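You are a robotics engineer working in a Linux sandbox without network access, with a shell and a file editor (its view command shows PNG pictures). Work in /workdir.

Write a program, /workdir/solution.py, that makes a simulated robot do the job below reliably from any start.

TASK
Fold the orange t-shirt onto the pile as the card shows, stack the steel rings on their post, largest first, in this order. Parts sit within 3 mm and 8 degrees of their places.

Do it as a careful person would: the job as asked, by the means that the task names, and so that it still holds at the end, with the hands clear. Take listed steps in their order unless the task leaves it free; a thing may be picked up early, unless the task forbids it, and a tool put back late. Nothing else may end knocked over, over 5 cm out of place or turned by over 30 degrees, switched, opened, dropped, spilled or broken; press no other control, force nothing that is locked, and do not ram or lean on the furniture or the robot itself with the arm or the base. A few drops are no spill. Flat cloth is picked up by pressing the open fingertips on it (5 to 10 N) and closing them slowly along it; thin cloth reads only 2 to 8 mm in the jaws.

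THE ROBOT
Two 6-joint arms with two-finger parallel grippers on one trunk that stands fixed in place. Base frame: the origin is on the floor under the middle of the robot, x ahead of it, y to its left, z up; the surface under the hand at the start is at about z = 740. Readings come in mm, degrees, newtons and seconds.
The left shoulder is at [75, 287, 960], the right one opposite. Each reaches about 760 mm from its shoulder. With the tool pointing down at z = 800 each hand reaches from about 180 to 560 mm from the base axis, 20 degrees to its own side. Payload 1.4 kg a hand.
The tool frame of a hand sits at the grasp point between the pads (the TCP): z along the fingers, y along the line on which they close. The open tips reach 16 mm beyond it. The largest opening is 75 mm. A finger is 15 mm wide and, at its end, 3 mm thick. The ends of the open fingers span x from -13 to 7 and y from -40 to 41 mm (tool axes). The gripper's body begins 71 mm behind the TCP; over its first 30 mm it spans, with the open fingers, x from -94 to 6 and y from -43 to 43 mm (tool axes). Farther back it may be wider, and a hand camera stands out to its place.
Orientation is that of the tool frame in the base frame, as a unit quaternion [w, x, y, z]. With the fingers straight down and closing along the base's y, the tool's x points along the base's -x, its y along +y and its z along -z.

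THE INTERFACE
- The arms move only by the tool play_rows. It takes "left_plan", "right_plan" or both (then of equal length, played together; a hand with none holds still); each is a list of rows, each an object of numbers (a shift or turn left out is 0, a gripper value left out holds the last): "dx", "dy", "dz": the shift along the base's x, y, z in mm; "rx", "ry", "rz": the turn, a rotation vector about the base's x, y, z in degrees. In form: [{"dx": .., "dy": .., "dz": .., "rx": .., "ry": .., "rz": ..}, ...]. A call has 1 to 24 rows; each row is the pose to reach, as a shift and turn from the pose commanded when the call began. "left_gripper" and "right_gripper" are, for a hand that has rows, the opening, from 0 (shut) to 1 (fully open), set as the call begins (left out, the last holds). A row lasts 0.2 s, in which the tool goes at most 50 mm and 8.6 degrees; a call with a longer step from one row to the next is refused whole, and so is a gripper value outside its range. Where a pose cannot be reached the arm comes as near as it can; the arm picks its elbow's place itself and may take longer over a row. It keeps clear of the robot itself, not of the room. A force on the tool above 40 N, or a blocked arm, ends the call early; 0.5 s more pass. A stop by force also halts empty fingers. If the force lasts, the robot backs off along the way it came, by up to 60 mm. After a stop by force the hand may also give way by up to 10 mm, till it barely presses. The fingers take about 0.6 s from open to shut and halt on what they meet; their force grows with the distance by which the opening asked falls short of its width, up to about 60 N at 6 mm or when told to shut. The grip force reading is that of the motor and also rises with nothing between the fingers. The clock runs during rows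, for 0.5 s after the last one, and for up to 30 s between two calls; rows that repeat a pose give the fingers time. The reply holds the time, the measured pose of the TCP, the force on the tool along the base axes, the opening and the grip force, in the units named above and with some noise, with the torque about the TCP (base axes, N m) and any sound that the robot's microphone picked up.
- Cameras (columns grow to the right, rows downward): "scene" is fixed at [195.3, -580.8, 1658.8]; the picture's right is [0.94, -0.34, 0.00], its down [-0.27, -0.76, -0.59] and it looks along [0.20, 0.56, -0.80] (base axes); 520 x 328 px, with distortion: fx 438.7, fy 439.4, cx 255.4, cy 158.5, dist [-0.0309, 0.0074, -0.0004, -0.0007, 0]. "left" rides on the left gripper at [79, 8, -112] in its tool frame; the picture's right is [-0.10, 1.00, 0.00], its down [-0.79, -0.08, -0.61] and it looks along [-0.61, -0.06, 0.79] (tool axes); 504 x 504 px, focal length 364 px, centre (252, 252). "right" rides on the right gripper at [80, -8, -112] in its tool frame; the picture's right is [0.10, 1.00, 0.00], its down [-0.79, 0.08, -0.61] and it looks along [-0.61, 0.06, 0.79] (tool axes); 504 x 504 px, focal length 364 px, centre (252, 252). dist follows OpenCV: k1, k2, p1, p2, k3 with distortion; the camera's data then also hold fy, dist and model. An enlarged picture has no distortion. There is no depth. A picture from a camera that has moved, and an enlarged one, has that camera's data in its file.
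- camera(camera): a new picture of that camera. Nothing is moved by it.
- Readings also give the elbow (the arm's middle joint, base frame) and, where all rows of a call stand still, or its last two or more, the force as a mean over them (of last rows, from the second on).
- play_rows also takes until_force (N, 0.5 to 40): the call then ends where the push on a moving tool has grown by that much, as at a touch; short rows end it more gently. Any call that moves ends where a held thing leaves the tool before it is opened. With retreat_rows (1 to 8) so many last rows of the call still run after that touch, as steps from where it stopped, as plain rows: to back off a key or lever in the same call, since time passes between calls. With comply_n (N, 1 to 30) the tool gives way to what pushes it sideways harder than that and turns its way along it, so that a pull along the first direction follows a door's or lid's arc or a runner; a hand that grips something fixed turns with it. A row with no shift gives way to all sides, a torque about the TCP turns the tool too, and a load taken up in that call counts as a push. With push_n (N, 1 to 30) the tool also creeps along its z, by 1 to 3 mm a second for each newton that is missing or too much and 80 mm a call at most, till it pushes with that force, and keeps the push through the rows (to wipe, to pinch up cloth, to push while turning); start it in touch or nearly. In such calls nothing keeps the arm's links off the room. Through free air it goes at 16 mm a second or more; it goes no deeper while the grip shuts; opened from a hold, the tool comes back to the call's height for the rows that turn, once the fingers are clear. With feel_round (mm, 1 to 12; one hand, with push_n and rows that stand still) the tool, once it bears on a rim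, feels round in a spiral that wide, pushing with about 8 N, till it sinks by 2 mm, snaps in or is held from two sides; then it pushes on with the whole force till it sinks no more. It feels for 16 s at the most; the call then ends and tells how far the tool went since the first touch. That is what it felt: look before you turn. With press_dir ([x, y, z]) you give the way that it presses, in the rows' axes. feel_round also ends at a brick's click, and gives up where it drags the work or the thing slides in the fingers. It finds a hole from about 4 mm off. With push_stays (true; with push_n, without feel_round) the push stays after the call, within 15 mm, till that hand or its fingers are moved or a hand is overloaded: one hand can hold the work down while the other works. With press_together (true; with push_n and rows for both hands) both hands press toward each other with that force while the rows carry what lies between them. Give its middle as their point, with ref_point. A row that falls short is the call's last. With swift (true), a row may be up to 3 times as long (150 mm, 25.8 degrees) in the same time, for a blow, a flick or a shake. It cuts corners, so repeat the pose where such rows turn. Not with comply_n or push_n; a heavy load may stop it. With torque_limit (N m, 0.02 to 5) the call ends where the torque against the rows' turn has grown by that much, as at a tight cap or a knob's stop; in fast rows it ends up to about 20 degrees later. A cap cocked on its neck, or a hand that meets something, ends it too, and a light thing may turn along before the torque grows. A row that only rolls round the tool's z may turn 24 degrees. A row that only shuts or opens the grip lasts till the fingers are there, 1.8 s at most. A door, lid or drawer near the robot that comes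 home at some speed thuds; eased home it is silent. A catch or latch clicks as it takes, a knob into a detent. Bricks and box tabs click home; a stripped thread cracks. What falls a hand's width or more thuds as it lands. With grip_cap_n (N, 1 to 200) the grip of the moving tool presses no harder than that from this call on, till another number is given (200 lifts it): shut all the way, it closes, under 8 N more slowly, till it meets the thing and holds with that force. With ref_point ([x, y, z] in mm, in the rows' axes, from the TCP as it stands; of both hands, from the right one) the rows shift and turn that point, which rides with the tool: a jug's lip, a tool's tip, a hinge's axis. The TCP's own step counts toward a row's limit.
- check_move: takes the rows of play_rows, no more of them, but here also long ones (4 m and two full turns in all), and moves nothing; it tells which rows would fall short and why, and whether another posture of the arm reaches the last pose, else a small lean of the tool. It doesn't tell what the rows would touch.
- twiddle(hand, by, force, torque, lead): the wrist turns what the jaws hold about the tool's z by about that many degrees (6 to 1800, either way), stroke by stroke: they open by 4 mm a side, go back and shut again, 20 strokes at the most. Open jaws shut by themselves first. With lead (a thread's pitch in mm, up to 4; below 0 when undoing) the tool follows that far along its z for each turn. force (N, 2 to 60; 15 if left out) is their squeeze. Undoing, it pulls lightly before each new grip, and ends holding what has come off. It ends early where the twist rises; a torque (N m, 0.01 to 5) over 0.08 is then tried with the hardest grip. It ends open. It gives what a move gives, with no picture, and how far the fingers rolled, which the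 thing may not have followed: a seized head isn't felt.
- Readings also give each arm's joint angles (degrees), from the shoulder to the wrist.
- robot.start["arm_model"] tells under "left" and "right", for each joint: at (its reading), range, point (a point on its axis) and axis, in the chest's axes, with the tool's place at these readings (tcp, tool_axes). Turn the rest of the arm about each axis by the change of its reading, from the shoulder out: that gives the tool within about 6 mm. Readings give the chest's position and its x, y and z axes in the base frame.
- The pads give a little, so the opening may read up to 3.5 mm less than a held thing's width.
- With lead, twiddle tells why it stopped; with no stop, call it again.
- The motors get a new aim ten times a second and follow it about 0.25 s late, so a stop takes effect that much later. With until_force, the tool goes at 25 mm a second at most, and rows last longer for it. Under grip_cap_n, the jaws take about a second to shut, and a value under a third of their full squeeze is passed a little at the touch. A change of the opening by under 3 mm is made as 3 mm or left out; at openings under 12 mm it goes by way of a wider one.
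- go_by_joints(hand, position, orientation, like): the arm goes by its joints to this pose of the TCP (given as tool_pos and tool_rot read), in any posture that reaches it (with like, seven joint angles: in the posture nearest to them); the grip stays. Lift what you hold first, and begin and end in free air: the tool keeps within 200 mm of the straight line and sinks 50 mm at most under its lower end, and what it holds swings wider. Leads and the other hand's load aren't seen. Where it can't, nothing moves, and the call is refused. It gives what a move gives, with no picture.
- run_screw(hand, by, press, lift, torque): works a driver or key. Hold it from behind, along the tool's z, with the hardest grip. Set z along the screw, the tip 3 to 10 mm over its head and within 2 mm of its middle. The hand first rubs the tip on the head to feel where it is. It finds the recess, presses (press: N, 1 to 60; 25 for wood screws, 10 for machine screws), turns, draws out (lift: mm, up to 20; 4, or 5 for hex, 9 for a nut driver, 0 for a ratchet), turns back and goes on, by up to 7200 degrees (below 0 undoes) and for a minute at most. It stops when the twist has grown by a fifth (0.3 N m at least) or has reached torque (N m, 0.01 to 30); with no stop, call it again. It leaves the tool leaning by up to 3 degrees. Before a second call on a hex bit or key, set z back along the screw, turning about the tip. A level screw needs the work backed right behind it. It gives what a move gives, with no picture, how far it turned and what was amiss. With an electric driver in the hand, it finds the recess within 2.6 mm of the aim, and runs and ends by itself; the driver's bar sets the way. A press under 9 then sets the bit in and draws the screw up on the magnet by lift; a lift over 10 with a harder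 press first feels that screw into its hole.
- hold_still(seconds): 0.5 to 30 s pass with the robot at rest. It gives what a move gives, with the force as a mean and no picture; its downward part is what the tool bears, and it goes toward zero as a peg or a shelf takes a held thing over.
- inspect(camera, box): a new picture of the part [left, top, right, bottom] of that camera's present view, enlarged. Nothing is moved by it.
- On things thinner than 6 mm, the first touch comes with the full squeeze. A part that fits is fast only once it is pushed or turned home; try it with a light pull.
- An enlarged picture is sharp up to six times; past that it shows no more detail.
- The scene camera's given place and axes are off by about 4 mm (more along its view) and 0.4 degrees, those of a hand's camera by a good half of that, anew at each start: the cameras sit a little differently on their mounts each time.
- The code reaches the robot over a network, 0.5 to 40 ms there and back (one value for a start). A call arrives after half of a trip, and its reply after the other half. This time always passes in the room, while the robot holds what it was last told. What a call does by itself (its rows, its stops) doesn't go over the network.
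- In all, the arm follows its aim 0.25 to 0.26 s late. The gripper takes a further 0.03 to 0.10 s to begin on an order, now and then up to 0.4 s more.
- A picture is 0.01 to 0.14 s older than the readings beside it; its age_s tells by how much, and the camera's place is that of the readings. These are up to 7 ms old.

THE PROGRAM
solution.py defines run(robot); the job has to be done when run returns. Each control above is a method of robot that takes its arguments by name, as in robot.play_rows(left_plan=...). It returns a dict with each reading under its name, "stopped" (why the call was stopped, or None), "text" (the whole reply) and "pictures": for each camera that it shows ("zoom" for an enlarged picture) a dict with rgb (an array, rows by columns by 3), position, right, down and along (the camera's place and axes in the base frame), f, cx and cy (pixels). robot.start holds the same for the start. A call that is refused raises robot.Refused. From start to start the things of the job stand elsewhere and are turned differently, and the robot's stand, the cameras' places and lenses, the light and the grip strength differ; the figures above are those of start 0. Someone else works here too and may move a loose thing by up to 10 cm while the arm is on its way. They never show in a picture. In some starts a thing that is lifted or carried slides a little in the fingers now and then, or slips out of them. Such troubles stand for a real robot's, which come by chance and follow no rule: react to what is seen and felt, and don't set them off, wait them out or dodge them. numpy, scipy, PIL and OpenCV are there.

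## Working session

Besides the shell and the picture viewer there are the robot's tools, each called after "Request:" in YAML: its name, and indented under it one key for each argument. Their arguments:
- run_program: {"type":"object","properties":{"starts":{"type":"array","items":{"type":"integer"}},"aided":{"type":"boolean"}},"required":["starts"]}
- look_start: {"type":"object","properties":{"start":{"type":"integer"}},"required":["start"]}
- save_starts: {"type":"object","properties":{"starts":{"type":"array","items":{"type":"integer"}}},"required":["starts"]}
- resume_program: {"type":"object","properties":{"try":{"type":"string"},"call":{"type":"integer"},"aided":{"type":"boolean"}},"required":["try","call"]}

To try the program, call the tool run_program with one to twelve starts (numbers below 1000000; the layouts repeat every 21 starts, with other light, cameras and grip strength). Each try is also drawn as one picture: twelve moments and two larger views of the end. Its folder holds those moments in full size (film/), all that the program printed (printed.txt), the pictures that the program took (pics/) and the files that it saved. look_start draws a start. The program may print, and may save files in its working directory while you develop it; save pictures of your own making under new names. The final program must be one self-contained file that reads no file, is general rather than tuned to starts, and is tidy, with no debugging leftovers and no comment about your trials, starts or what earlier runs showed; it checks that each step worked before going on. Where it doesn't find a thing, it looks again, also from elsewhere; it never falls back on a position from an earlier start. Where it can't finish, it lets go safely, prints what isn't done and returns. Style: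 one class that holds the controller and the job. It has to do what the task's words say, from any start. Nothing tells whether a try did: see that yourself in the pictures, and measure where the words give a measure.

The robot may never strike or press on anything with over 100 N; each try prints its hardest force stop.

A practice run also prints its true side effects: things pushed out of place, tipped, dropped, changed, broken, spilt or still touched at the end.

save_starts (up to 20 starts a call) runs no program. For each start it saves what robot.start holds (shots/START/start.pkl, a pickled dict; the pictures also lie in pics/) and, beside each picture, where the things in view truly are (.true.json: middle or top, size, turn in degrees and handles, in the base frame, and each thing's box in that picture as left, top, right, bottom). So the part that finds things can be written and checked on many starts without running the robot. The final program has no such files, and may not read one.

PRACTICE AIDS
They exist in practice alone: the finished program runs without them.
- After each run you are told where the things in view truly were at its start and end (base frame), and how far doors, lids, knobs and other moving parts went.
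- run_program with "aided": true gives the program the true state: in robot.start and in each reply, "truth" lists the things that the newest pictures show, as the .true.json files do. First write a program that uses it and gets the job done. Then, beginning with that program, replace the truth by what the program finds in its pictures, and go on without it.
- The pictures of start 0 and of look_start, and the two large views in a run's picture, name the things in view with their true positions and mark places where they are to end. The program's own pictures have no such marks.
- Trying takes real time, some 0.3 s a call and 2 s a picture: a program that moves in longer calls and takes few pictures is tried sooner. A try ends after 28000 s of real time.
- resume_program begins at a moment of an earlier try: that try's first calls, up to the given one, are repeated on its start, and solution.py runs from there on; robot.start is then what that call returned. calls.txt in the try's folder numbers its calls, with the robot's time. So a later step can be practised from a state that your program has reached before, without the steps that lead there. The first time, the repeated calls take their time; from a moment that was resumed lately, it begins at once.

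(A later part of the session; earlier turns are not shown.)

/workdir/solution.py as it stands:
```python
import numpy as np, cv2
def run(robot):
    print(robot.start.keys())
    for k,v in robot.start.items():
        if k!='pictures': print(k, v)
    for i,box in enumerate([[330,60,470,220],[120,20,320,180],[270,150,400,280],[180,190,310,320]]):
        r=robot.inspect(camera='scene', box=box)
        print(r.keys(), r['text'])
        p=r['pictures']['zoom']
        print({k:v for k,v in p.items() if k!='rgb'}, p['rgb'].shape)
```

View /workdir/pics/z.png

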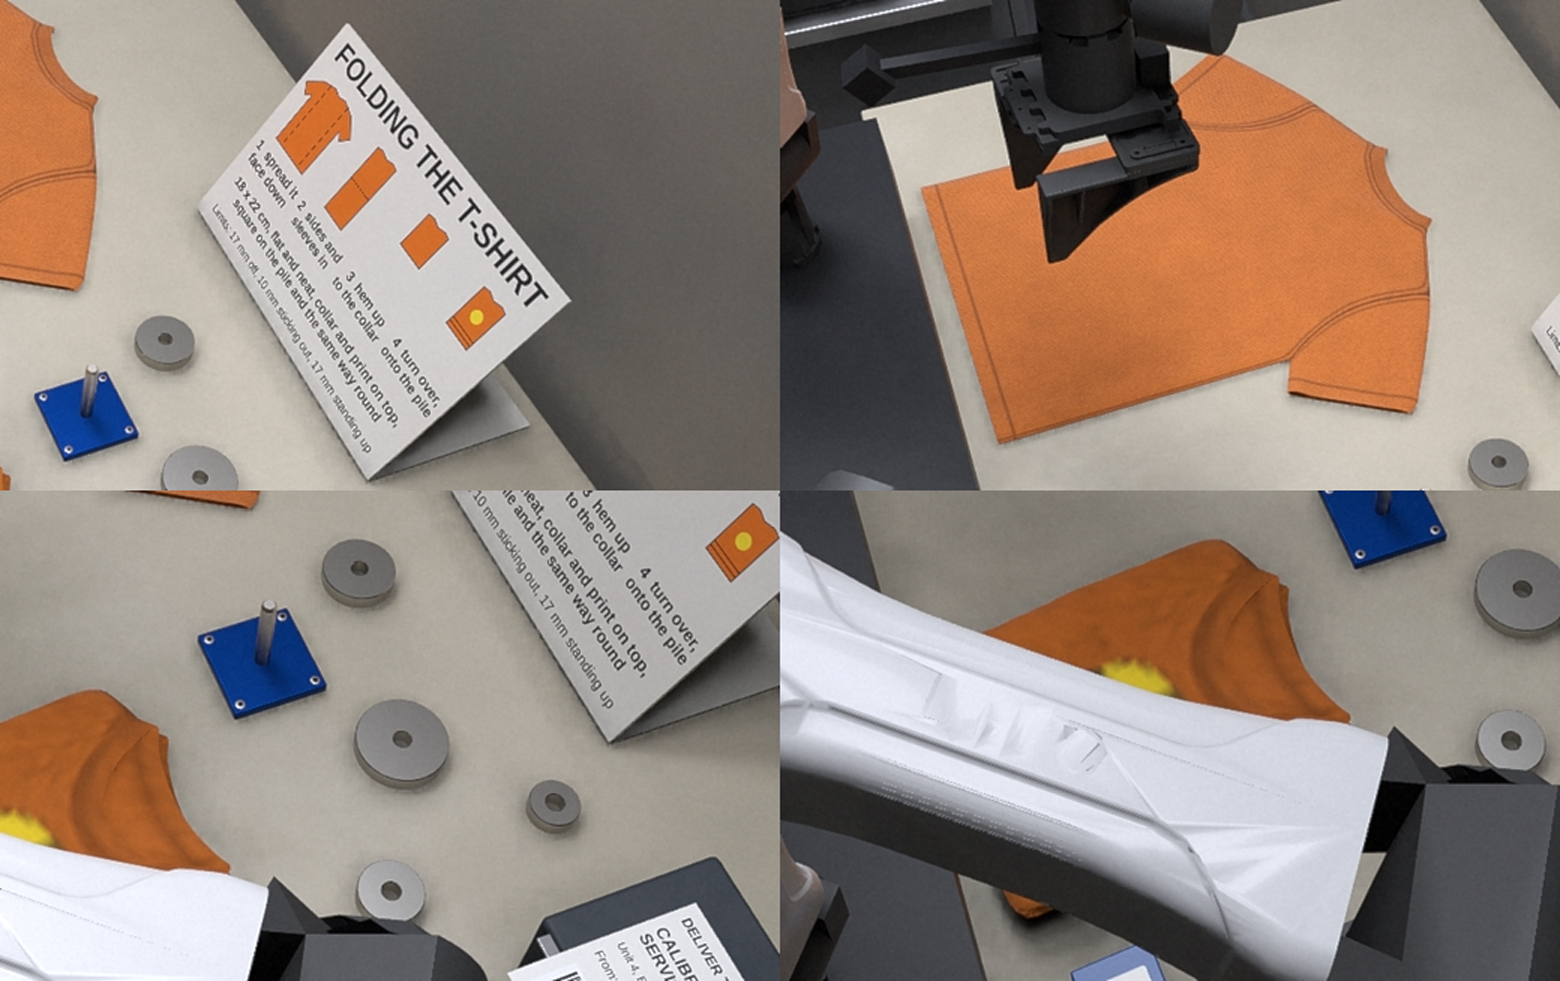

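View /workdir/pics/m0.png

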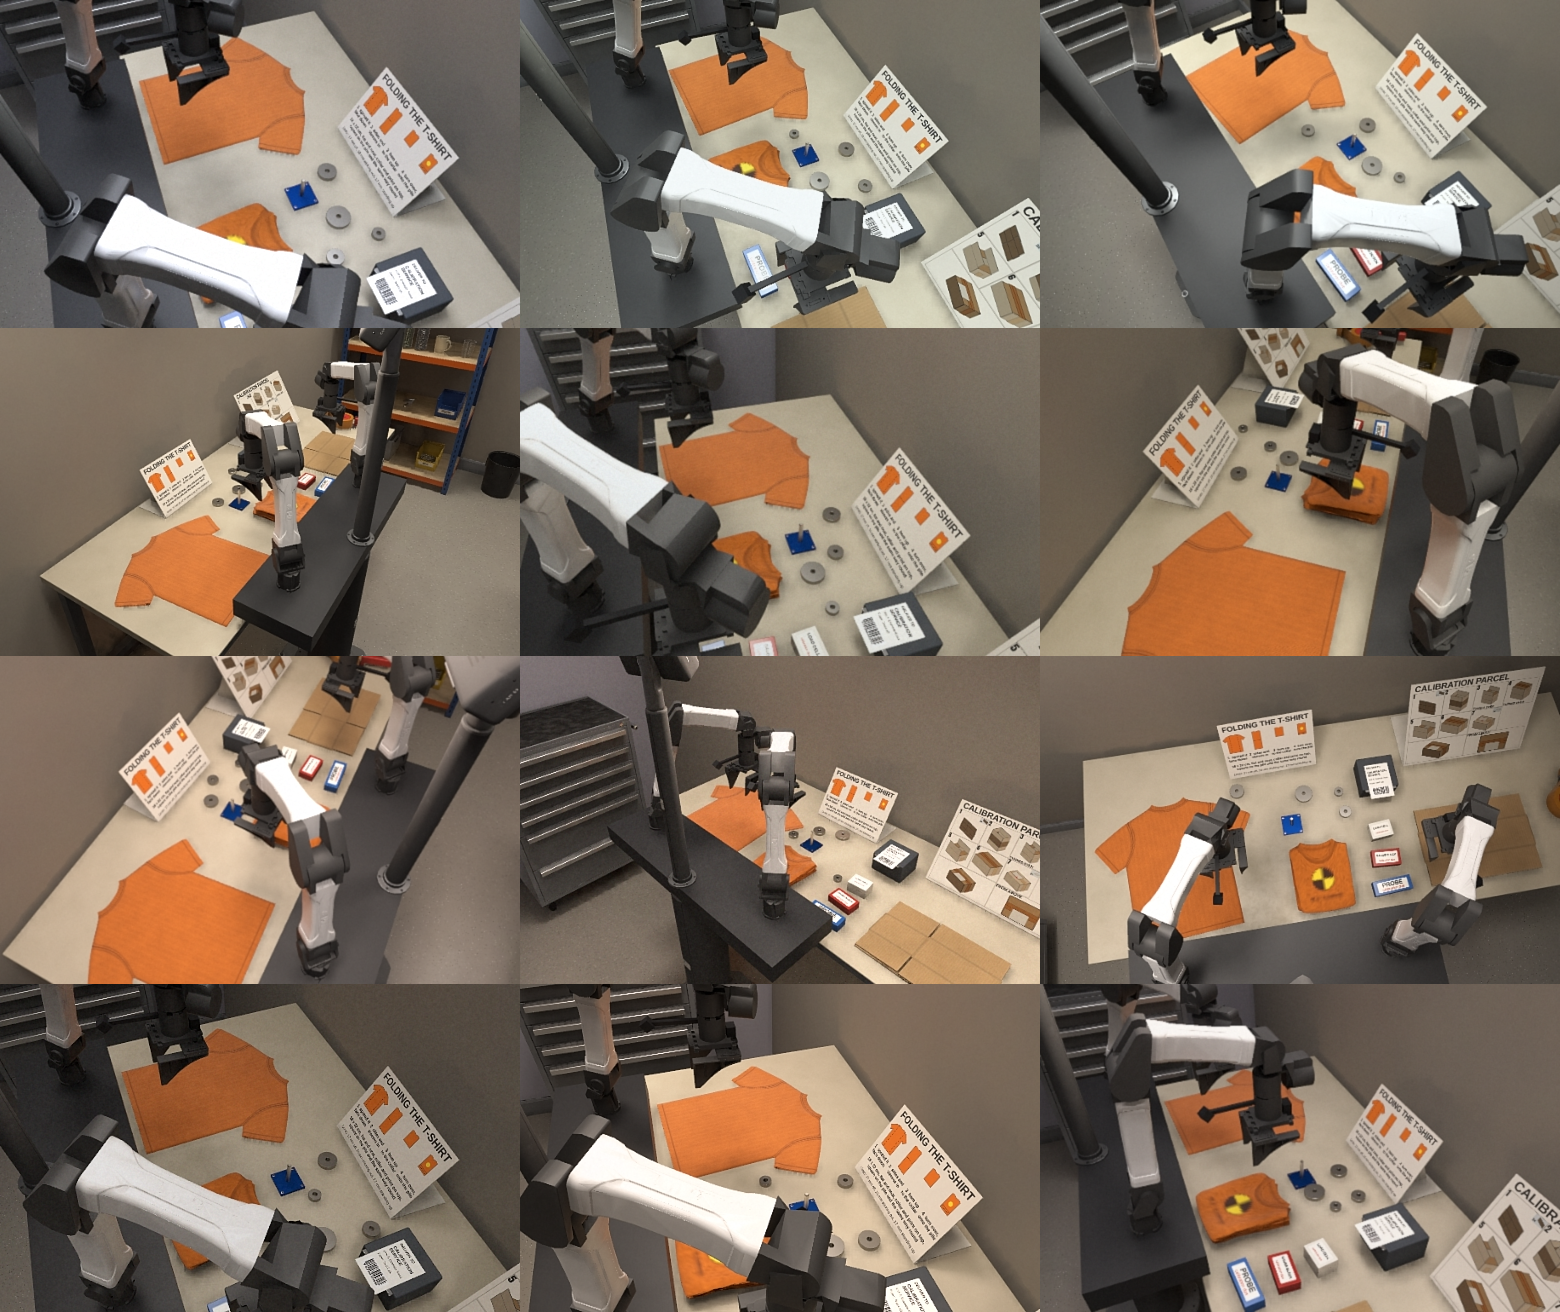

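View /workdir/pics/m1.png

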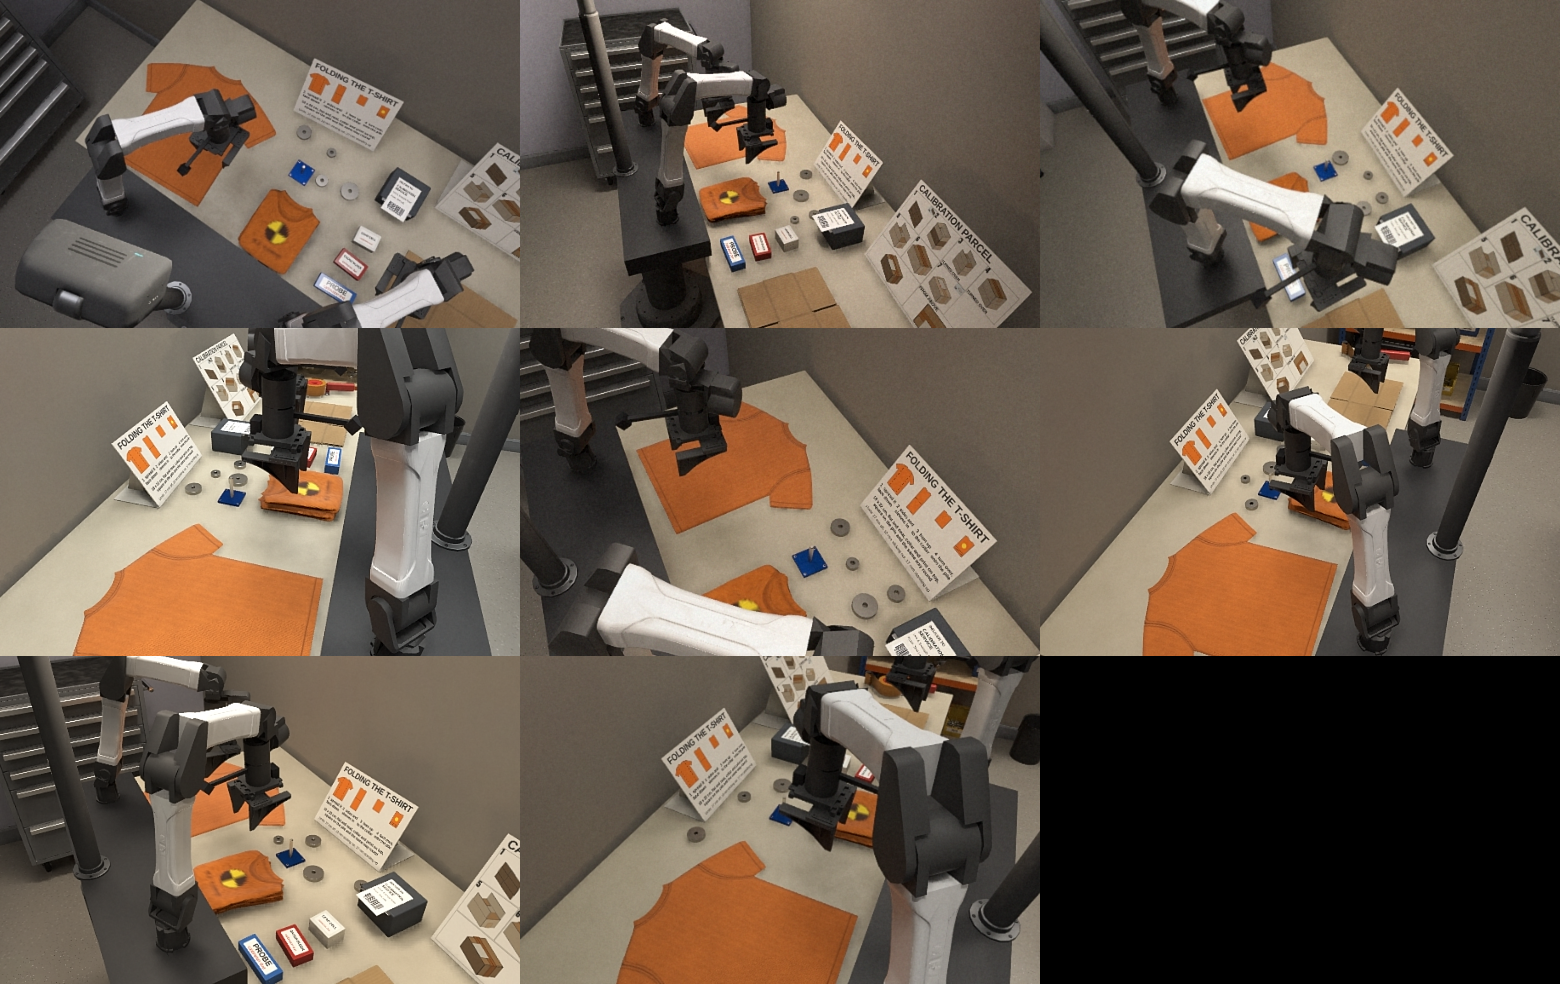

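```bash
cd /workdir; cat > tab.py <<'E'
import json,pickle,numpy as np
for s in range(20):
    T={}
    for c in ('scene','left','right'):
        for t in json.load(open(f'shots/{s}/pics/000_{c}.true.json'))['things']: T[t['name']]=t
    st=pickle.load(open(f'shots/{s}/start.pkl','rb'))
    sh=T.get('orange t-shirt'); 
    print(s,'cam',st['pictures']['scene']['position'],round(st['pictures']['scene']['f']),'L',st['left_tool_pos'],'R',st['right_tool_pos'],st['chest position'], st['arm_model']['left']['point'][0], st['arm_model']['right']['point'][0])
    print('   shirt',sh['centre'],np.array(sh['own_corners'])[:,:2].astype(int).tolist(),sh['neck'],sh['top_z'])
    p=T.get('folded orange t-shirt'); print('   pile',p and (p['centre'],p['size'],p['yaw'],p['foot_top_z']))
    print('   ',[(n.split()[0],T[n]['centre'][:2],T[n]['size'][0]) for n in T if 'ring' in n])
    print('   ',[(n,T[n]['centre']) for n in T if 'ring' not in n and 'carton' not in n and 'shirt' not in n])
E
python3 tab.py
```

```text
0 cam [ 195.3 -580.8 1658.8] 439 L [256.6, 87.2, 1026.3] R [252.7, -478.3, 1002.9] [0.1, -0.1, 960.1] [60.0, 300.0, -40.9] [60.0, -300.0, -40.9]
   shirt [415.0, 296.0, 742.0] [[185, 127], [182, 460], [527, 550], [533, 45]] [618.0, 298.0, 742.0] 748.0
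   pile ([288.0, -175.0, 771.0], [189.0, 229.0, 21.0], -87.0, [761.0, 782.0])
    [('large', [538.0, -168.0], 58.0), ('medium', [569.0, -41.0], 49.0), ('small', [487.0, -257.0], 40.0), ('tiny', [605.0, -239.0], 31.0)]
    [('probe box', [230.0, -360.0, 755.0]), ('gauge block box', [320.0, -360.0, 754.0]), ('load cell box', [410.0, -360.0, 760.0])]
1 cam [ 184.  -581.  1632.8] 344 L [314.4, 103.4, 984.4] R [256.9, -464.5, 980.9] [0.1, 0.1, 960.0] [60.0, 300.0, -40.9] [60.0, -300.0, -40.9]
   shirt [411.0, 298.0, 742.0] [[196, 110], [165, 442], [502, 559], [549, 57]] [613.0, 316.0, 742.0] 748.0
   pile ([302.0, -90.0, 750.0], [189.0, 229.0, 21.0], -94.0, [738.0, 762.0])
    [('large', [480.0, -180.0], 58.0), ('medium', [606.0, -109.0], 49.0), ('small', [597.0, -243.0], 40.0), ('tiny', [479.0, 4.0], 31.0)]
    [('probe box', [230.0, -360.0, 755.0]), ('gauge block box', [320.0, -360.0, 754.0]), ('load cell box', [410.0, -360.0, 760.0])]
2 cam [  43.5 -470.7 1673.5] 370 L [301.4, 148.8, 986.3] R [265.0, -461.7, 981.5] [0.2, -0.0, 960.2] [60.0, 300.0, -40.9] [60.0, -300.0, -40.9]
   shirt [416.0, 297.0, 742.0] [[206, 103], [166, 434], [499, 561], [561, 60]] [617.0, 322.0, 742.0] 748.0
   pile None
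    [('large', [490.0, -164.0], 58.0), ('medium', [565.0, -47.0], 49.0), ('small', [403.0, 33.0], 40.0), ('tiny', [533.0, -235.0], 31.0)]
    [('probe box', [230.0, -360.0, 755.0]), ('gauge block box', [320.0, -360.0, 754.0]), ('load cell box', [410.0, -360.0, 760.0]), ('address label', [560.0, -380.0, 815.0])]
3 cam [-326.2 1120.2 1783.1] 439 L [259.1, 83.1, 985.0] R [252.1, -477.2, 981.6] [-0.0, -0.1, 959.8] [60.0, 300.0, -40.9] [60.0, -300.0, -40.9]
   shirt [422.0, 296.0, 742.0] [[202, 114], [180, 446], [519, 555], [553, 51]] [624.0, 309.0, 742.0] 750.0
   pile ([310.0, -138.0, 750.0], [189.0, 229.0, 21.0], -93.0, [738.0, 762.0])
    [('large', [537.0, -164.0], 58.0), ('medium', [558.0, -43.0], 49.0), ('small', [642.0, -273.0], 40.0), ('tiny', [483.0, -242.0], 31.0)]
    [('probe box', [230.0, -360.0, 755.0]), ('gauge block box', [320.0, -360.0, 754.0]), ('load cell box', [410.0, -360.0, 760.0])]
4 cam [ 302.4 -784.1 1529.5] 392 L [273.3, 27.2, 985.5] R [222.5, -505.8, 981.6] [-0.2, 0.1, 959.7] [60.0, 300.0, -40.9] [60.0, -300.0, -40.9]
   shirt [446.0, 179.0, 742.0] [[228, -4], [203, 328], [542, 440], [580, -64]] [648.0, 195.0, 742.0] 748.0
   pile ([352.0, -230.0, 750.0], [189.0, 229.0, 21.0], -90.0, [738.0, 762.0])
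    [('large', [530.0, -280.0], 58.0), ('medium', [640.0, -117.0], 49.0), ('small', [604.0, -238.0], 40.0), ('tiny', [541.0, -379.0], 31.0)]
    [('probe box', [280.0, -460.0, 755.0]), ('gauge block box', [370.0, -460.0, 754.0]), ('load cell box', [460.0, -460.0, 760.0])]
5 cam [ 219.4  572.9 1509. ] 359 L [261.9, 78.9, 984.7] R [251.2, -476.9, 981.3] [-0.1, 0.1, 959.9] [60.0, 300.0, -40.9] [60.0, -300.0, -40.9]
   shirt [458.0, 316.0, 742.0] [[232, 142], [221, 475], [564, 572], [581, 68]] [661.0, 323.0, 742.0] 749.0
   pile ([295.0, -94.0, 750.0], [189.0, 229.0, 21.0], -91.0, [738.0, 762.0])
    [('large', [480.0, -180.0], 58.0), ('medium', [602.0, -74.0], 49.0), ('small', [553.0, -212.0], 40.0), ('tiny', [671.0, -268.0], 31.0)]
    [('probe box', [230.0, -360.0, 755.0]), ('gauge block box', [320.0, -360.0, 754.0]), ('load cell box', [410.0, -360.0, 760.0])]
6 cam [  49.2  643.3 1898.1] 439 L [259.7, 77.2, 985.9] R [250.7, -478.6, 981.2] [-0.1, -0.0, 959.9] [60.0, 300.0, -40.9] [60.0, -300.0, -40.9]
   shirt [448.0, 327.0, 742.0] [[225, 150], [209, 483], [551, 585], [575, 81]] [651.0, 337.0, 742.0] 748.0
   pile ([302.0, -116.0, 750.0], [189.0, 229.0, 21.0], -91.0, [738.0, 762.0])
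    [('large', [485.0, -200.0], 58.0), ('medium', [566.0, -89.0], 49.0), ('small', [605.0, -170.0], 40.0), ('tiny', [558.0, -278.0], 31.0)]
    [('probe box', [230.0, -360.0, 755.0]), ('gauge block box', [320.0, -360.0, 754.0]), ('load cell box', [410.0, -360.0, 760.0])]
7 cam [-562.5 -929.  1789.6] 439 L [306.5, 126.7, 984.5] R [259.4, -78.2, 1006.8] [-0.0, -0.2, 960.0] [60.0, 300.0, -40.9] [60.0, -300.0, -40.9]
   shirt [421.0, 271.0, 742.0] [[202, 88], [178, 420], [518, 530], [553, 27]] [623.0, 285.0, 742.0] 748.0
   pile ([298.0, -101.0, 750.0], [189.0, 229.0, 21.0], -90.0, [738.0, 762.0])
    [('large', [614.0, -129.0], 58.0), ('medium', [569.0, -46.0], 49.0), ('small', [477.0, 11.0], 40.0), ('tiny', [400.0, -273.0], 31.0)]
    [('probe box', [230.0, -360.0, 755.0]), ('gauge block box', [320.0, -360.0, 754.0]), ('load cell box', [410.0, -360.0, 760.0])]
8 cam [  97.   -41.4 2133.8] 439 L [311.4, 112.8, 984.4] R [259.1, -469.8, 981.9] [-0.0, -0.1, 960.1] [60.0, 300.0, -40.9] [60.0, -300.0, -40.9]
   shirt [410.0, 299.0, 742.0] [[194, 113], [165, 444], [502, 560], [546, 57]] [612.0, 316.0, 742.0] 748.0
   pile ([307.0, -148.0, 750.0], [189.0, 229.0, 21.0], -93.0, [738.0, 762.0])
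    [('large', [578.0, -137.0], 58.0), ('medium', [623.0, 83.0], 49.0), ('small', [494.0, -263.0], 40.0), ('tiny', [567.0, -254.0], 31.0)]
    [('probe box', [230.0, -360.0, 755.0]), ('gauge block box', [320.0, -360.0, 754.0]), ('load cell box', [410.0, -360.0, 760.0])]
9 cam [ 181.7 -649.4 1632.9] 439 L [259.1, 74.5, 1009.6] R [233.1, -499.9, 981.3] [-0.0, 0.1, 960.1] [60.0, 300.0, -40.9] [60.0, -300.0, -40.9]
   shirt [412.0, 244.0, 742.0] [[181, 78], [180, 411], [527, 497], [527, -8]] [615.0, 244.0, 742.0] 748.0
   pile ([301.0, -169.0, 750.0], [189.0, 229.0, 21.0], -88.0, [738.0, 762.0])
    [('large', [488.0, -303.0], 58.0), ('medium', [598.0, -114.0], 49.0), ('small', [600.0, -321.0], 40.0), ('tiny', [522.0, -193.0], 31.0)]
    [('probe box', [230.0, -410.0, 755.0]), ('gauge block box', [320.0, -410.0, 754.0]), ('load cell box', [410.0, -410.0, 760.0])]
10 cam [ 233.  -673.1 1583.3] 439 L [291.4, 161.1, 1014.6] R [268.6, -458.9, 981.0] [0.1, -0.1, 959.9] [60.0, 300.0, -40.9] [60.0, -300.0, -40.9]
   shirt [420.0, 280.0, 742.0] [[200, 98], [178, 431], [518, 539], [551, 35]] [622.0, 293.0, 742.0] 748.0
   pile None
    [('large', [503.0, -189.0], 58.0), ('medium', [591.0, -197.0], 49.0), ('small', [607.0, -20.0], 40.0), ('tiny', [414.0, 36.0], 31.0)]
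    [('probe box', [230.0, -360.0, 755.0]), ('gauge block box', [320.0, -360.0, 754.0]), ('load cell box', [410.0, -360.0, 760.0]), ('address label', [560.0, -380.0, 815.0])]
11 cam [  124.1 -1017.3  1593.4] 439 L [269.6, 42.7, 985.4] R [311.8, -288.4, 983.4] [0.1, 0.0, 960.0] [60.0, 300.0, -40.9] [60.0, -300.0, -40.9]
   shirt [424.0, 227.0, 742.0] [[204, 46], [182, 378], [522, 487], [555, -17]] [626.0, 241.0, 742.0] 748.0
   pile ([303.0, -235.0, 750.0], [189.0, 229.0, 21.0], -91.0, [738.0, 762.0])
    [('large', [491.0, -247.0], 58.0), ('medium', [591.0, -194.0], 49.0), ('small', [594.0, -306.0], 40.0), ('tiny', [520.0, -316.0], 31.0)]
    [('gauge block box', [320.0, -460.0, 754.0]), ('probe box', [230.0, -460.0, 755.0]), ('load cell box', [410.0, -460.0, 760.0]), ('address label', [560.0, -480.0, 815.0]), ('label feeder', [586.0, -480.0, 777.0])]
12 cam [  80.2 -179.4 2112.3] 439 L [308.1, 121.9, 984.8] R [260.2, -466.0, 980.5] [0.0, -0.1, 960.1] [60.0, 300.0, -40.9] [60.0, -300.0, -40.9]
   shirt [418.0, 311.0, 742.0] [[199, 128], [175, 460], [514, 571], [551, 67]] [620.0, 326.0, 742.0] 748.0
   pile ([294.0, -123.0, 750.0], [189.0, 229.0, 21.0], -92.0, [738.0, 762.0])
    [('large', [514.0, -241.0], 58.0), ('medium', [600.0, -14.0], 49.0), ('small', [494.0, -150.0], 40.0), ('tiny', [592.0, -126.0], 31.0)]
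    [('probe box', [230.0, -360.0, 755.0]), ('gauge block box', [320.0, -360.0, 754.0]), ('load cell box', [410.0, -360.0, 760.0])]
13 cam [   48.8 -1340.4  1788.5] 439 L [270.2, 44.1, 985.5] R [332.2, -213.2, 983.8] [0.0, -0.2, 960.0] [60.0, 300.0, -40.9] [60.0, -300.0, -40.9]
   shirt [422.0, 263.0, 742.0] [[208, 74], [175, 406], [512, 525], [561, 23]] [624.0, 282.0, 742.0] 748.0
   pile ([305.0, -167.0, 750.0], [189.0, 229.0, 21.0], -92.0, [738.0, 762.0])
    [('large', [539.0, -214.0], 58.0), ('medium', [605.0, -102.0], 49.0), ('small', [545.0, -324.0], 40.0), ('tiny', [471.0, -325.0], 31.0)]
    [('gauge block box', [320.0, -410.0, 754.0]), ('load cell box', [410.0, -410.0, 760.0]), ('probe box', [230.0, -410.0, 755.0]), ('address label', [560.0, -430.0, 815.0]), ('label feeder', [586.0, -430.0, 777.0]), ('folding card', [738.0, -195.0, 834.0])]
14 cam [ 169.8 -613.9 1655.7] 313 L [263.6, 84.1, 984.5] R [234.4, -494.6, 1011.7] [-0.3, 0.1, 960.0] [60.0, 300.0, -40.9] [60.0, -300.0, -40.9]
   shirt [409.0, 221.0, 742.0] [[189, 40], [167, 373], [507, 481], [540, -23]] [611.0, 234.0, 742.0] 748.0
   pile ([300.0, -198.0, 750.0], [189.0, 229.0, 21.0], -92.0, [738.0, 762.0])
    [('large', [552.0, -105.0], 58.0), ('medium', [530.0, -307.0], 49.0), ('small', [604.0, -299.0], 40.0), ('tiny', [606.0, -206.0], 31.0)]
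    [('probe box', [230.0, -410.0, 755.0]), ('gauge block box', [320.0, -410.0, 754.0]), ('load cell box', [410.0, -410.0, 760.0])]
15 cam [ 168.7  638.2 1359.2] 359 L [263.1, 63.6, 985.7] R [322.4, -228.6, 983.7] [-0.1, 0.1, 960.0] [60.0, 300.0, -40.9] [60.0, -300.0, -40.9]
   shirt [412.0, 257.0, 742.0] [[185, 85], [176, 417], [520, 512], [534, 8]] [615.0, 262.0, 742.0] 748.0
   pile ([301.0, -193.0, 750.0], [189.0, 229.0, 21.0], -90.0, [738.0, 762.0])
    [('large', [493.0, -220.0], 58.0), ('medium', [603.0, -135.0], 49.0), ('small', [517.0, -305.0], 40.0), ('tiny', [571.0, -230.0], 31.0)]
    [('gauge block box', [320.0, -410.0, 754.0]), ('load cell box', [410.0, -410.0, 760.0]), ('probe box', [230.0, -410.0, 755.0]), ('address label', [560.0, -430.0, 815.0]), ('label feeder', [586.0, -430.0, 777.0]), ('folding card', [731.0, -174.0, 834.0])]
16 cam [ 177.8 -564.3 1658.7] 439 L [261.0, 83.6, 984.5] R [239.8, -489.8, 1013.3] [0.3, -0.1, 960.1] [60.0, 300.0, -40.9] [60.0, -300.0, -40.9]
   shirt [435.0, 259.0, 742.0] [[214, 78], [193, 410], [534, 518], [566, 14]] [637.0, 271.0, 742.0] 748.0
   pile ([307.0, -200.0, 750.0], [189.0, 229.0, 21.0], -92.0, [738.0, 762.0])
    [('large', [538.0, -285.0], 58.0), ('medium', [595.0, -79.0], 49.0), ('small', [619.0, -290.0], 40.0), ('tiny', [569.0, -181.0], 31.0)]
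    [('probe box', [230.0, -410.0, 755.0]), ('gauge block box', [320.0, -410.0, 754.0]), ('load cell box', [410.0, -410.0, 760.0])]
17 cam [  57.   754.2 1721.1] 439 L [264.4, 57.3, 985.4] R [240.1, -488.0, 981.1] [0.1, 0.1, 960.0] [60.0, 300.0, -40.9] [60.0, -300.0, -40.9]
   shirt [422.0, 245.0, 742.0] [[202, 63], [180, 396], [520, 504], [553, 0]] [624.0, 258.0, 742.0] 748.0
   pile ([305.0, -156.0, 750.0], [189.0, 229.0, 21.0], -97.0, [738.0, 762.0])
    [('large', [518.0, -225.0], 58.0), ('medium', [516.0, -325.0], 49.0), ('small', [510.0, -52.0], 40.0), ('tiny', [576.0, -147.0], 31.0)]
    [('probe box', [230.0, -410.0, 755.0]), ('gauge block box', [320.0, -410.0, 754.0]), ('load cell box', [410.0, -410.0, 760.0])]
18 cam [ -62.1 -900.7 1580.5] 439 L [306.9, 130.6, 985.0] R [304.5, -147.1, 988.5] [0.0, -0.1, 959.9] [60.0, 300.0, -40.9] [60.0, -300.0, -40.9]
   shirt [429.0, 319.0, 742.0] [[205, 143], [190, 476], [533, 577], [555, 72]] [632.0, 328.0, 742.0] 748.0
   pile ([305.0, -120.0, 750.0], [189.0, 229.0, 21.0], -99.0, [738.0, 762.0])
    [('large', [500.0, -172.0], 58.0), ('medium', [581.0, -50.0], 49.0), ('small', [587.0, -274.0], 40.0), ('tiny', [490.0, 4.0], 31.0)]
    [('gauge block box', [320.0, -360.0, 754.0]), ('probe box', [230.0, -360.0, 755.0]), ('load cell box', [410.0, -360.0, 760.0]), ('address label', [560.0, -380.0, 815.0]), ('label feeder', [586.0, -380.0, 777.0])]
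19 cam [ 162.5  490.6 1471.9] 364 L [271.1, 35.5, 985.7] R [222.8, -496.2, 1014.1] [-0.1, 0.1, 960.1] [60.0, 300.0, -40.9] [60.0, -300.0, -40.9]
   shirt [415.0, 208.0, 742.0] [[191, 32], [177, 365], [519, 465], [540, -39]] [618.0, 217.0, 742.0] 748.0
   pile ([317.0, -246.0, 750.0], [189.0, 229.0, 21.0], -86.0, [738.0, 762.0])
    [('large', [540.0, -295.0], 58.0), ('medium', [658.0, -5.0], 49.0), ('small', [620.0, -196.0], 40.0), ('tiny', [490.0, -411.0], 31.0)]
    [('probe box', [230.0, -460.0, 755.0]), ('gauge block box', [320.0, -460.0, 754.0]), ('load cell box', [410.0, -460.0, 760.0]), ('address label', [560.0, -480.0, 815.0])]
```

```bash
cd /workdir; mkdir -p dev; cat > dev/lib.py <<'E'
import os, time, json
import numpy as np, cv2
from scipy.spatial.transform import Rotation as Rot, Slerp
np.set_printoptions(precision=1, suppress=True, linewidth=160)
A = lambda *v: np.array(v, float)
def unit(v):
    v = np.asarray(v, float); return v/np.linalg.norm(v)
def rv(v): return Rot.from_rotvec(np.radians(v)).as_matrix()
DOWN = np.diag([-1., 1, -1])
def tool(yaw=0, pitch=0, roll=0):
    "yaw about z; pitch>0: fingers lean forward (about closing axis); roll>0: fingers lean to the left"
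    return rv([0,0,yaw]) @ rv([roll,0,0]) @ rv([0,-pitch,0]) @ DOWN
def quat2m(q): return Rot.from_quat([q[1],q[2],q[3],q[0]]).as_matrix()
class Kin:
    def __init__(s, m, chest):
        s.idx=[0,1,3,4,5,6]
        s.at=np.array(m['at'])[s.idx]; s.rng=np.array(m['range'])[s.idx]
        s.pt=np.array(m['point'])[s.idx]+chest; s.ax=np.array([unit(m['axis'][i]) for i in s.idx])
        s.tcp=np.array(m['tcp'])+chest; s.R0=Rot.from_matrix(np.array(m['tool_axes']).T).as_matrix()
    def fk(s,q,full=False):
        R=np.eye(3); t=np.zeros(3); P=[];X=[]
        for i in range(6):
            P.append(R@s.pt[i]+t); X.append(R@s.ax[i])
            Ri=cv2.Rodrigues(s.ax[i]*np.radians(q[i]-s.at[i]))[0]
            t=t+R@(s.pt[i]-Ri@s.pt[i]); R=R@Ri
        p=R@s.tcp+t
        return (p,R@s.R0,np.array(P),np.array(X)) if full else (p,R@s.R0)
    def ik(s,p,R,q0=None,margin=1):
        q=np.array(s.at if q0 is None else q0,float)
        for it in range(60):
            pp,RR,P,X=s.fk(q,True)
            e=np.r_[p-pp,200*cv2.Rodrigues(R@RR.T)[0].ravel()]
            if np.linalg.norm(e)<0.1: break
            J=np.vstack([np.cross(X,pp-P).T,200*X.T])
            dq=np.degrees(np.linalg.solve(J.T@J+100*np.eye(6),J.T@e))
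            dq*=min(1,20/max(1e-9,np.abs(dq).max()))
            q=np.clip(q+dq,s.rng[:,0]+margin,s.rng[:,1]-margin)
        return q,np.linalg.norm(e)
class Bot:
    def __init__(s,robot):
        s.r=robot; s.st=dict(robot.start); s.t0=time.time(); s.n=0
        s.cmd={h:(s.pos(h),s.rot(h)) for h in ('left','right')}
    def pos(s,h): return np.array(s.st[h+'_tool_pos'],float)
    def rot(s,h): return quat2m(s.st[h+'_tool_rot'])
    def upd(s,r):
        s.n+=1
        s.st.update({k:v for k,v in r.items() if k!='pictures'}); return r
    def log(s,tag,h='left'):
        st=s.st
        print(f"[{s.n}] {tag} t={st['clock']} real={time.time()-s.t0:.0f} {h} pos={s.pos(h)} cmd={s.cmd[h][0]} dR={np.degrees(Rot.from_matrix(s.rot(h)@s.cmd[h][1].T).as_rotvec())} F={st[h+'_force']} open={st[h+'_opening']} gf={st[h+'_grip_force']} stop={st['stopped']}",flush=True)
    def path(s,h,wps,step=40,rstep=8):
        p,R=s.cmd[h]; out=[]
        for w in wps:
            p2=np.array(w[0],float); R2=R if w[1] is None else w[1]
            d=Rot.from_matrix(R2@R.T).as_rotvec()
            n=max(1,int(np.ceil(np.linalg.norm(p2-p)/step)),int(np.ceil(np.degrees(np.linalg.norm(d))/rstep)))
            for k in range(1,n+1): out.append((p+(p2-p)*k/n,Rot.from_rotvec(d*k/n).as_matrix()@R))
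            p,R=p2,R2
        return out
    def play(s,paths,grip=None,**kw):
        n=max(len(v) for v in paths.values())
        paths={h:v+[v[-1]]*(n-len(v)) for h,v in paths.items()}
        for i in range(0,n,24):
            a={}
            for h,v in paths.items():
                p0,R0=s.cmd[h]; rows=[]
                for p,R in v[i:i+24]:
                    d=p-p0; r=np.degrees(Rot.from_matrix(R@R0.T).as_rotvec())
                    rows.append(dict(zip(('dx','dy','dz','rx','ry','rz'),map(float,np.r_[d,r]))))
                a[h+'_plan']=rows
                if grip and h in grip: a[h+'_gripper']=float(grip[h])
            off={h:s.cmd[h][0]-s.pos(h) for h in paths}
            r=s.upd(s.r.play_rows(**a,**kw))
            for h,v in paths.items(): s.cmd[h]=v[min(i+23,n-1)]
            if r['stopped'] or 'push_n' in kw:
                for h in paths: s.cmd[h]=(s.pos(h),s.cmd[h][1])
                if r['stopped']: break
        return r
    def go(s,h,p,R=None,step=40,rstep=8,grip=None,hold=0,**kw):
        pa=s.path(h,[(p,R)],step,rstep); pa+=[pa[-1]]*hold
        return s.play({h:pa},None if grip is None else {h:grip},**kw)
    def stay(s,h,n=1,grip=None,**kw):
        return s.play({h:[s.cmd[h]]*n},None if grip is None else {h:grip},**kw)
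    def cam(s,c): return s.upd(s.r.camera(camera=c))['pictures'][c]
    def zoom(s,box,c='scene'): return s.upd(s.r.inspect(camera=c,box=[int(b) for b in box]))['pictures']['zoom']
    def truth(s,name):
        for t in s.st.get('truth',[]):
            if t['name']==name: return t
def proj(pic,P):
    d=np.atleast_2d(P)-pic['position']
    z=d@pic['along']; x=d@pic['right']/z; y=d@pic['down']/z
    if 'dist' in pic:
        k1,k2,p1,p2,k3=pic['dist']; r2=x*x+y*y; g=1+k1*r2+k2*r2**2+k3*r2**3
        x,y=x*g+2*p1*x*y+p2*(r2+2*x*x),y*g+p1*(r2+2*y*y)+2*p2*x*y
    return np.c_[pic['f']*x+pic['cx'],pic.get('fy',pic['f'])*y+pic['cy']]
def save(name,rgb): cv2.imwrite(name,np.ascontiguousarray(rgb[...,::-1]))
E
cat > dev/e1.py <<'E'
def run(robot):
    print(os.getcwd())
    b=Bot(robot)
    sh=b.truth('orange t-shirt'); C=np.array(sh['own_corners'])
    uv=proj(robot.start['pictures']['scene'],[[150,0,740],[150,600,740],[680,0,740],[680,600,740]])
    box=[*np.maximum(uv.min(0),0),*np.minimum(uv.max(0),[519,327])]
    g=C[2]+A(-45,-45,0); g[2]=820
    R=tool(0,10)
    r=b.go('left',g,R,grip=0.5); b.log('above'); print(r['text']); print(r.keys(), r['pictures'].keys())
    b.cam('left')
    r=b.go('left',g*[1,1,0]+[0,0,770],R); b.log('near')
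    r=b.stay('left',3,push_n=7); b.log('push'); print(r['text'])
    b.cam('left'); b.zoom(box)
    r=b.stay('left',8,grip=0,push_n=7); b.log('shut'); print(r['text'])
    b.cam('left')
    p=b.cmd['left'][0]
    b.go('left',p+A(0,-30,80),step=20); b.log('lift'); b.cam('left'); b.zoom(box)
    b.go('left',p+A(0,-120,120),step=20); b.log('lift'); b.cam('left'); b.zoom(box)
    b.go('left',p+A(0,-240,20),step=20); b.log('down'); b.cam('left'); b.zoom(box)
    b.stay('left',3,grip=.6); b.log('open')
    b.go('left',p+A(-100,-100,200)); b.log('up'); b.cam('left'); b.zoom(box)
    print(b.truth('orange t-shirt'))
E
cat > mk.sh <<'E'
#!/bin/bash
cd /workdir; cat "$@" > solution.py; python3 -m py_compile solution.py
E
chmod +x mk.sh; ./mk.sh dev/lib.py dev/e1.py
```

```text
(no output)
```

Request:
run_program:
  starts: [0]
  aided: true

```text
start 0: the program ran to its end; ended at 17 s after 21 calls; force stops 0; side effects: none; picture: runs/003_start0/film.png
truly, at the start (base frame, mm): orange t-shirt middle [415.0, 296.0, 742.0], its own corners (two of the hem, then the upper outer ends) [[185.0, 127.0, 742.0], [182.0, 460.0, 742.0], [527.0, 550.0, 743.0], [533.0, 45.0, 743.0]], the middle of its top edge [618.0, 298.0, 742.0], 100% lying open; large ballast ring middle [538.0, -168.0, 746.0], turned -92.0 degrees; medium ballast ring middle [569.0, -41.0, 746.0], turned -77.0 degrees; small ballast ring middle [487.0, -257.0, 746.0], turned 135.0 degrees; tiny ballast ring middle [605.0, -239.0, 746.0], turned 64.0 degrees; brown carton left bottom flap middle [250.0, -560.0, 748.0], turned to 0.0 degrees (shut 90.0, open 0.0); probe box middle [230.0, -360.0, 755.0], turned -87.0 degrees; brown carton left wall middle [335.0, -560.0, 748.0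], turned to 2.0 degrees (shut 90.0, open 0.0); gauge block box middle [320.0, -360.0, 754.0], turned -94.0 degrees; brown carton front bottom flap middle [246.0, -595.0, 742.0], turned to 0.0 degrees (shut 90.0, open 0.0); brown carton middle [335.0, -595.0, 742.0], turned -90.0 degrees; load cell box middle [410.0, -360.0, 760.0], turned -85.0 degrees; brown carton left top flap middle [420.0, -560.0, 748.0], turned to 0.0 degrees (shut 90.0, open 0.0); brown carton front top flap middle [424.0, -595.0, 742.0], turned to 0.0 degrees (shut 90.0, open 0.0); brown carton back bottom flap middle [246.0, -745.0, 751.0], turned to 0.0 degrees (shut 90.0, open 0.0); folded orange t-shirt middle [288.0, -175.0, 771.0], turned -87.0 degrees
truly, at the end (base frame, mm): orange t-shirt middle [416.0, 296.0, 742.0], its own corners (two of the hem, then the upper outer ends) [[186.0, 128.0, 742.0], [183.0, 461.0, 742.0], [529.0, 549.0, 742.0], [533.0, 45.0, 742.0]], the middle of its top edge [618.0, 298.0, 742.0], 100% lying open; large ballast ring middle [538.0, -168.0, 746.0], turned -92.0 degrees; medium ballast ring middle [569.0, -41.0, 746.0], turned -77.0 degrees; small ballast ring middle [487.0, -257.0, 746.0], turned 135.0 degrees; tiny ballast ring middle [605.0, -239.0, 746.0], turned 64.0 degrees; brown carton left bottom flap middle [250.0, -560.0, 748.0], turned to 0.0 degrees (shut 90.0, open 0.0); probe box middle [230.0, -360.0, 755.0], turned -87.0 degrees; brown carton left wall middle [335.0, -560.0, 748.0], turned to 2.0 degrees (shut 90.0, open 0.0); gauge block box middle [320.0, -360.0, 754.0], turned -94.0 degrees; brown carton front bottom flap middle [246.0, -595.0, 742.0], turned to 0.0 degrees (shut 90.0, open 0.0); brown carton middle [335.0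, -595.0, 742.0], turned -90.0 degrees; load cell box middle [410.0, -360.0, 760.0], turned -85.0 degrees; brown carton left top flap middle [420.0, -560.0, 748.0], turned to 0.0 degrees (shut 90.0, open 0.0); brown carton front top flap middle [424.0, -595.0, 742.0], turned to 0.0 degrees (shut 90.0, open 0.0); brown carton back bottom flap middle [246.0, -745.0, 751.0], turned to 0.0 degrees (shut 90.0, open 0.0); brown carton back wall middle [335.0, -745.0, 751.0], turned to 178.0 degrees (shut 90.0, open 0.0)
truly, parts that move: brown carton left bottom flap turns from 90 (shut) to 0 (open) degrees: 0 at the start, 0 to 0 on the way, 0 at the end; brown carton left wall turns from 90 (shut) to 0 (open) degrees: 2 at the start, 2 to 2 on the way, 2 at the end; brown carton front bottom flap turns from 90 (shut) to 0 (open) degrees: 0 at the start, 0 to 0 on the way, 0 at the end; brown carton left top flap turns from 90 (shut) to 0 (open) degrees: 0 at the start, 0 to 0 on the way, 0 at the end; brown carton front top flap turns from 90 (shut) to 0 (open) degrees: 0 at the start, 0 to 0 on the way, 0 at the end; brown carton back bottom flap turns from 90 (shut) to 0 (open) degrees: 0 at the start, 0 to 0 on the way, 0 at the end; brown carton back wall turns from 90 (shut) to 0 (open) degrees: 178 at the start, 178 to 178 on the way, 178 at the end
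002.9]
right_tool_rot: [-0.003, 0.008, 1.0, -0.003]
right_force: [0.0, 0.1, 0.2]
right_mean force: [0.31, -0.31, 0.0]
right_wrist_torque: [0.02, -0.04, -0.01]
right_opening: 74.9
right_grip_force: 0.1
right_joint angles: [-36.9, 5.5, 0.0, 93.6, 80.9, 90.4, -35.9]
right_elbow: [96.2, -327.3, 1223.0]
left joints allow a turn about the tool's z of: [90.0, -150.0]
chest position: [0.1, -0.1, 960.1]
chest axes: [[1.0, 0.0, 0.0], [0.0, 1.0, 0.0], [0.0, 0.0, 1.0]]
[7] shut t=8.0 real=25 left pos=[483.4 505.9 758.6] cmd=[483.4 505.9 758.6] dR=[0.6 0.2 0.9] F=[-4.4, -2.2, 5.9] open=0.0 gf=45.5 stop=None
clock: 8.0
left_tool_pos: [483.4, 505.9, 758.6]
left_tool_rot: [0.085, -0.007, 0.996, 0.006]
left_force: [-4.4, -2.2, 5.9]
left_mean force: [-3.48, -1.62, 2.55]
left_wrist_torque: [0.01, 0.07, 0.02]
left_opening: 0.0
left_grip_force: 45.5
left_joint angles: [-25.0, 56.9, 0.0, 70.4, 43.5, 86.6, -24.0]
left_elbow: [278.9, 402.1, 1104.1]
right_tool_pos: [252.7, -478.3, 1002.9]
right_tool_rot: [-0.003, 0.008, 1.0, -0.003]
right_force: [-0.5, 0.8, -0.1]
right_mean force: [0.18, -0.1, -0.05]
right_wrist_torque: [0.0, 0.02, -0.03]
right_opening: 74.9
right_grip_force: 0.1
right_joint angles: [-36.9, 5.5, 0.0, 93.6, 80.9, 90.4, -35.9]
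right_elbow: [96.2, -327.3, 1223.0]
left joints allow a turn about the tool's z of: [90.0, -150.0]
chest position: [-0.0, -0.2, 960.1]
chest axes: [[1.0, 0.0, 0.0001], [0.0, 1.0, 0.0001], [-0.0001, -0.0001, 1.0]]
[9] lift t=9.6 real=36 left pos=[485.4 478.6 804.5] cmd=[483.4 475.9 838.6] dR=[ 0.2  0.7 -0.4] F=[1.8, 2.3, -1.3] open=0.0 gf=46.0 stop=None
[12] lift t=11.2 real=40 left pos=[490.9 384.6 849.1] cmd=[483.4 385.9 878.6] dR=[-0.8 -0.2 -1.1] F=[4.2, 0.9, -0.4] open=0.0 gf=46.1 stop=None
[15] down t=13.4 real=45 left pos=[490.2 265.1 769.9] cmd=[483.4 265.9 778.6] dR=[-0.9 -0.7 -1.1] F=[-0.1, -0.4, 0.5] open=0.0 gf=46.0 stop=None
[18] open t=15.1 real=49 left pos=[492.2 265.3 769.3] cmd=[483.4 265.9 778.6] dR=[-0.6 -1.1 -0.6] F=[0.7, 0.5, 0.5] open=45.2 gf=0.1 stop=None
[19] up t=17.0 real=53 left pos=[388.8 406.4 929.8] cmd=[383.4 405.9 958.6] dR=[0.9 0.6 1.7] F=[0.2, 0.6, -0.7] open=45.2 gf=0.0 stop=None
{'name': 'orange t-shirt', 'centre': [416.0, 296.0, 742.0], 'corners': [[183.0, 461.0, 742.0], [186.0, 128.0, 742.0], [533.0, 45.0, 742.0], [529.0, 549.0, 742.0]], 'top_z': 748.0, 'own_corners': [[186.0, 128.0, 742.0], [183.0, 461.0, 742.0], [529.0, 549.0, 742.0], [533.0, 45.0, 742.0]], 'lies_open': 1.0, 'neck': [618.0, 298.0, 742.0]}
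```

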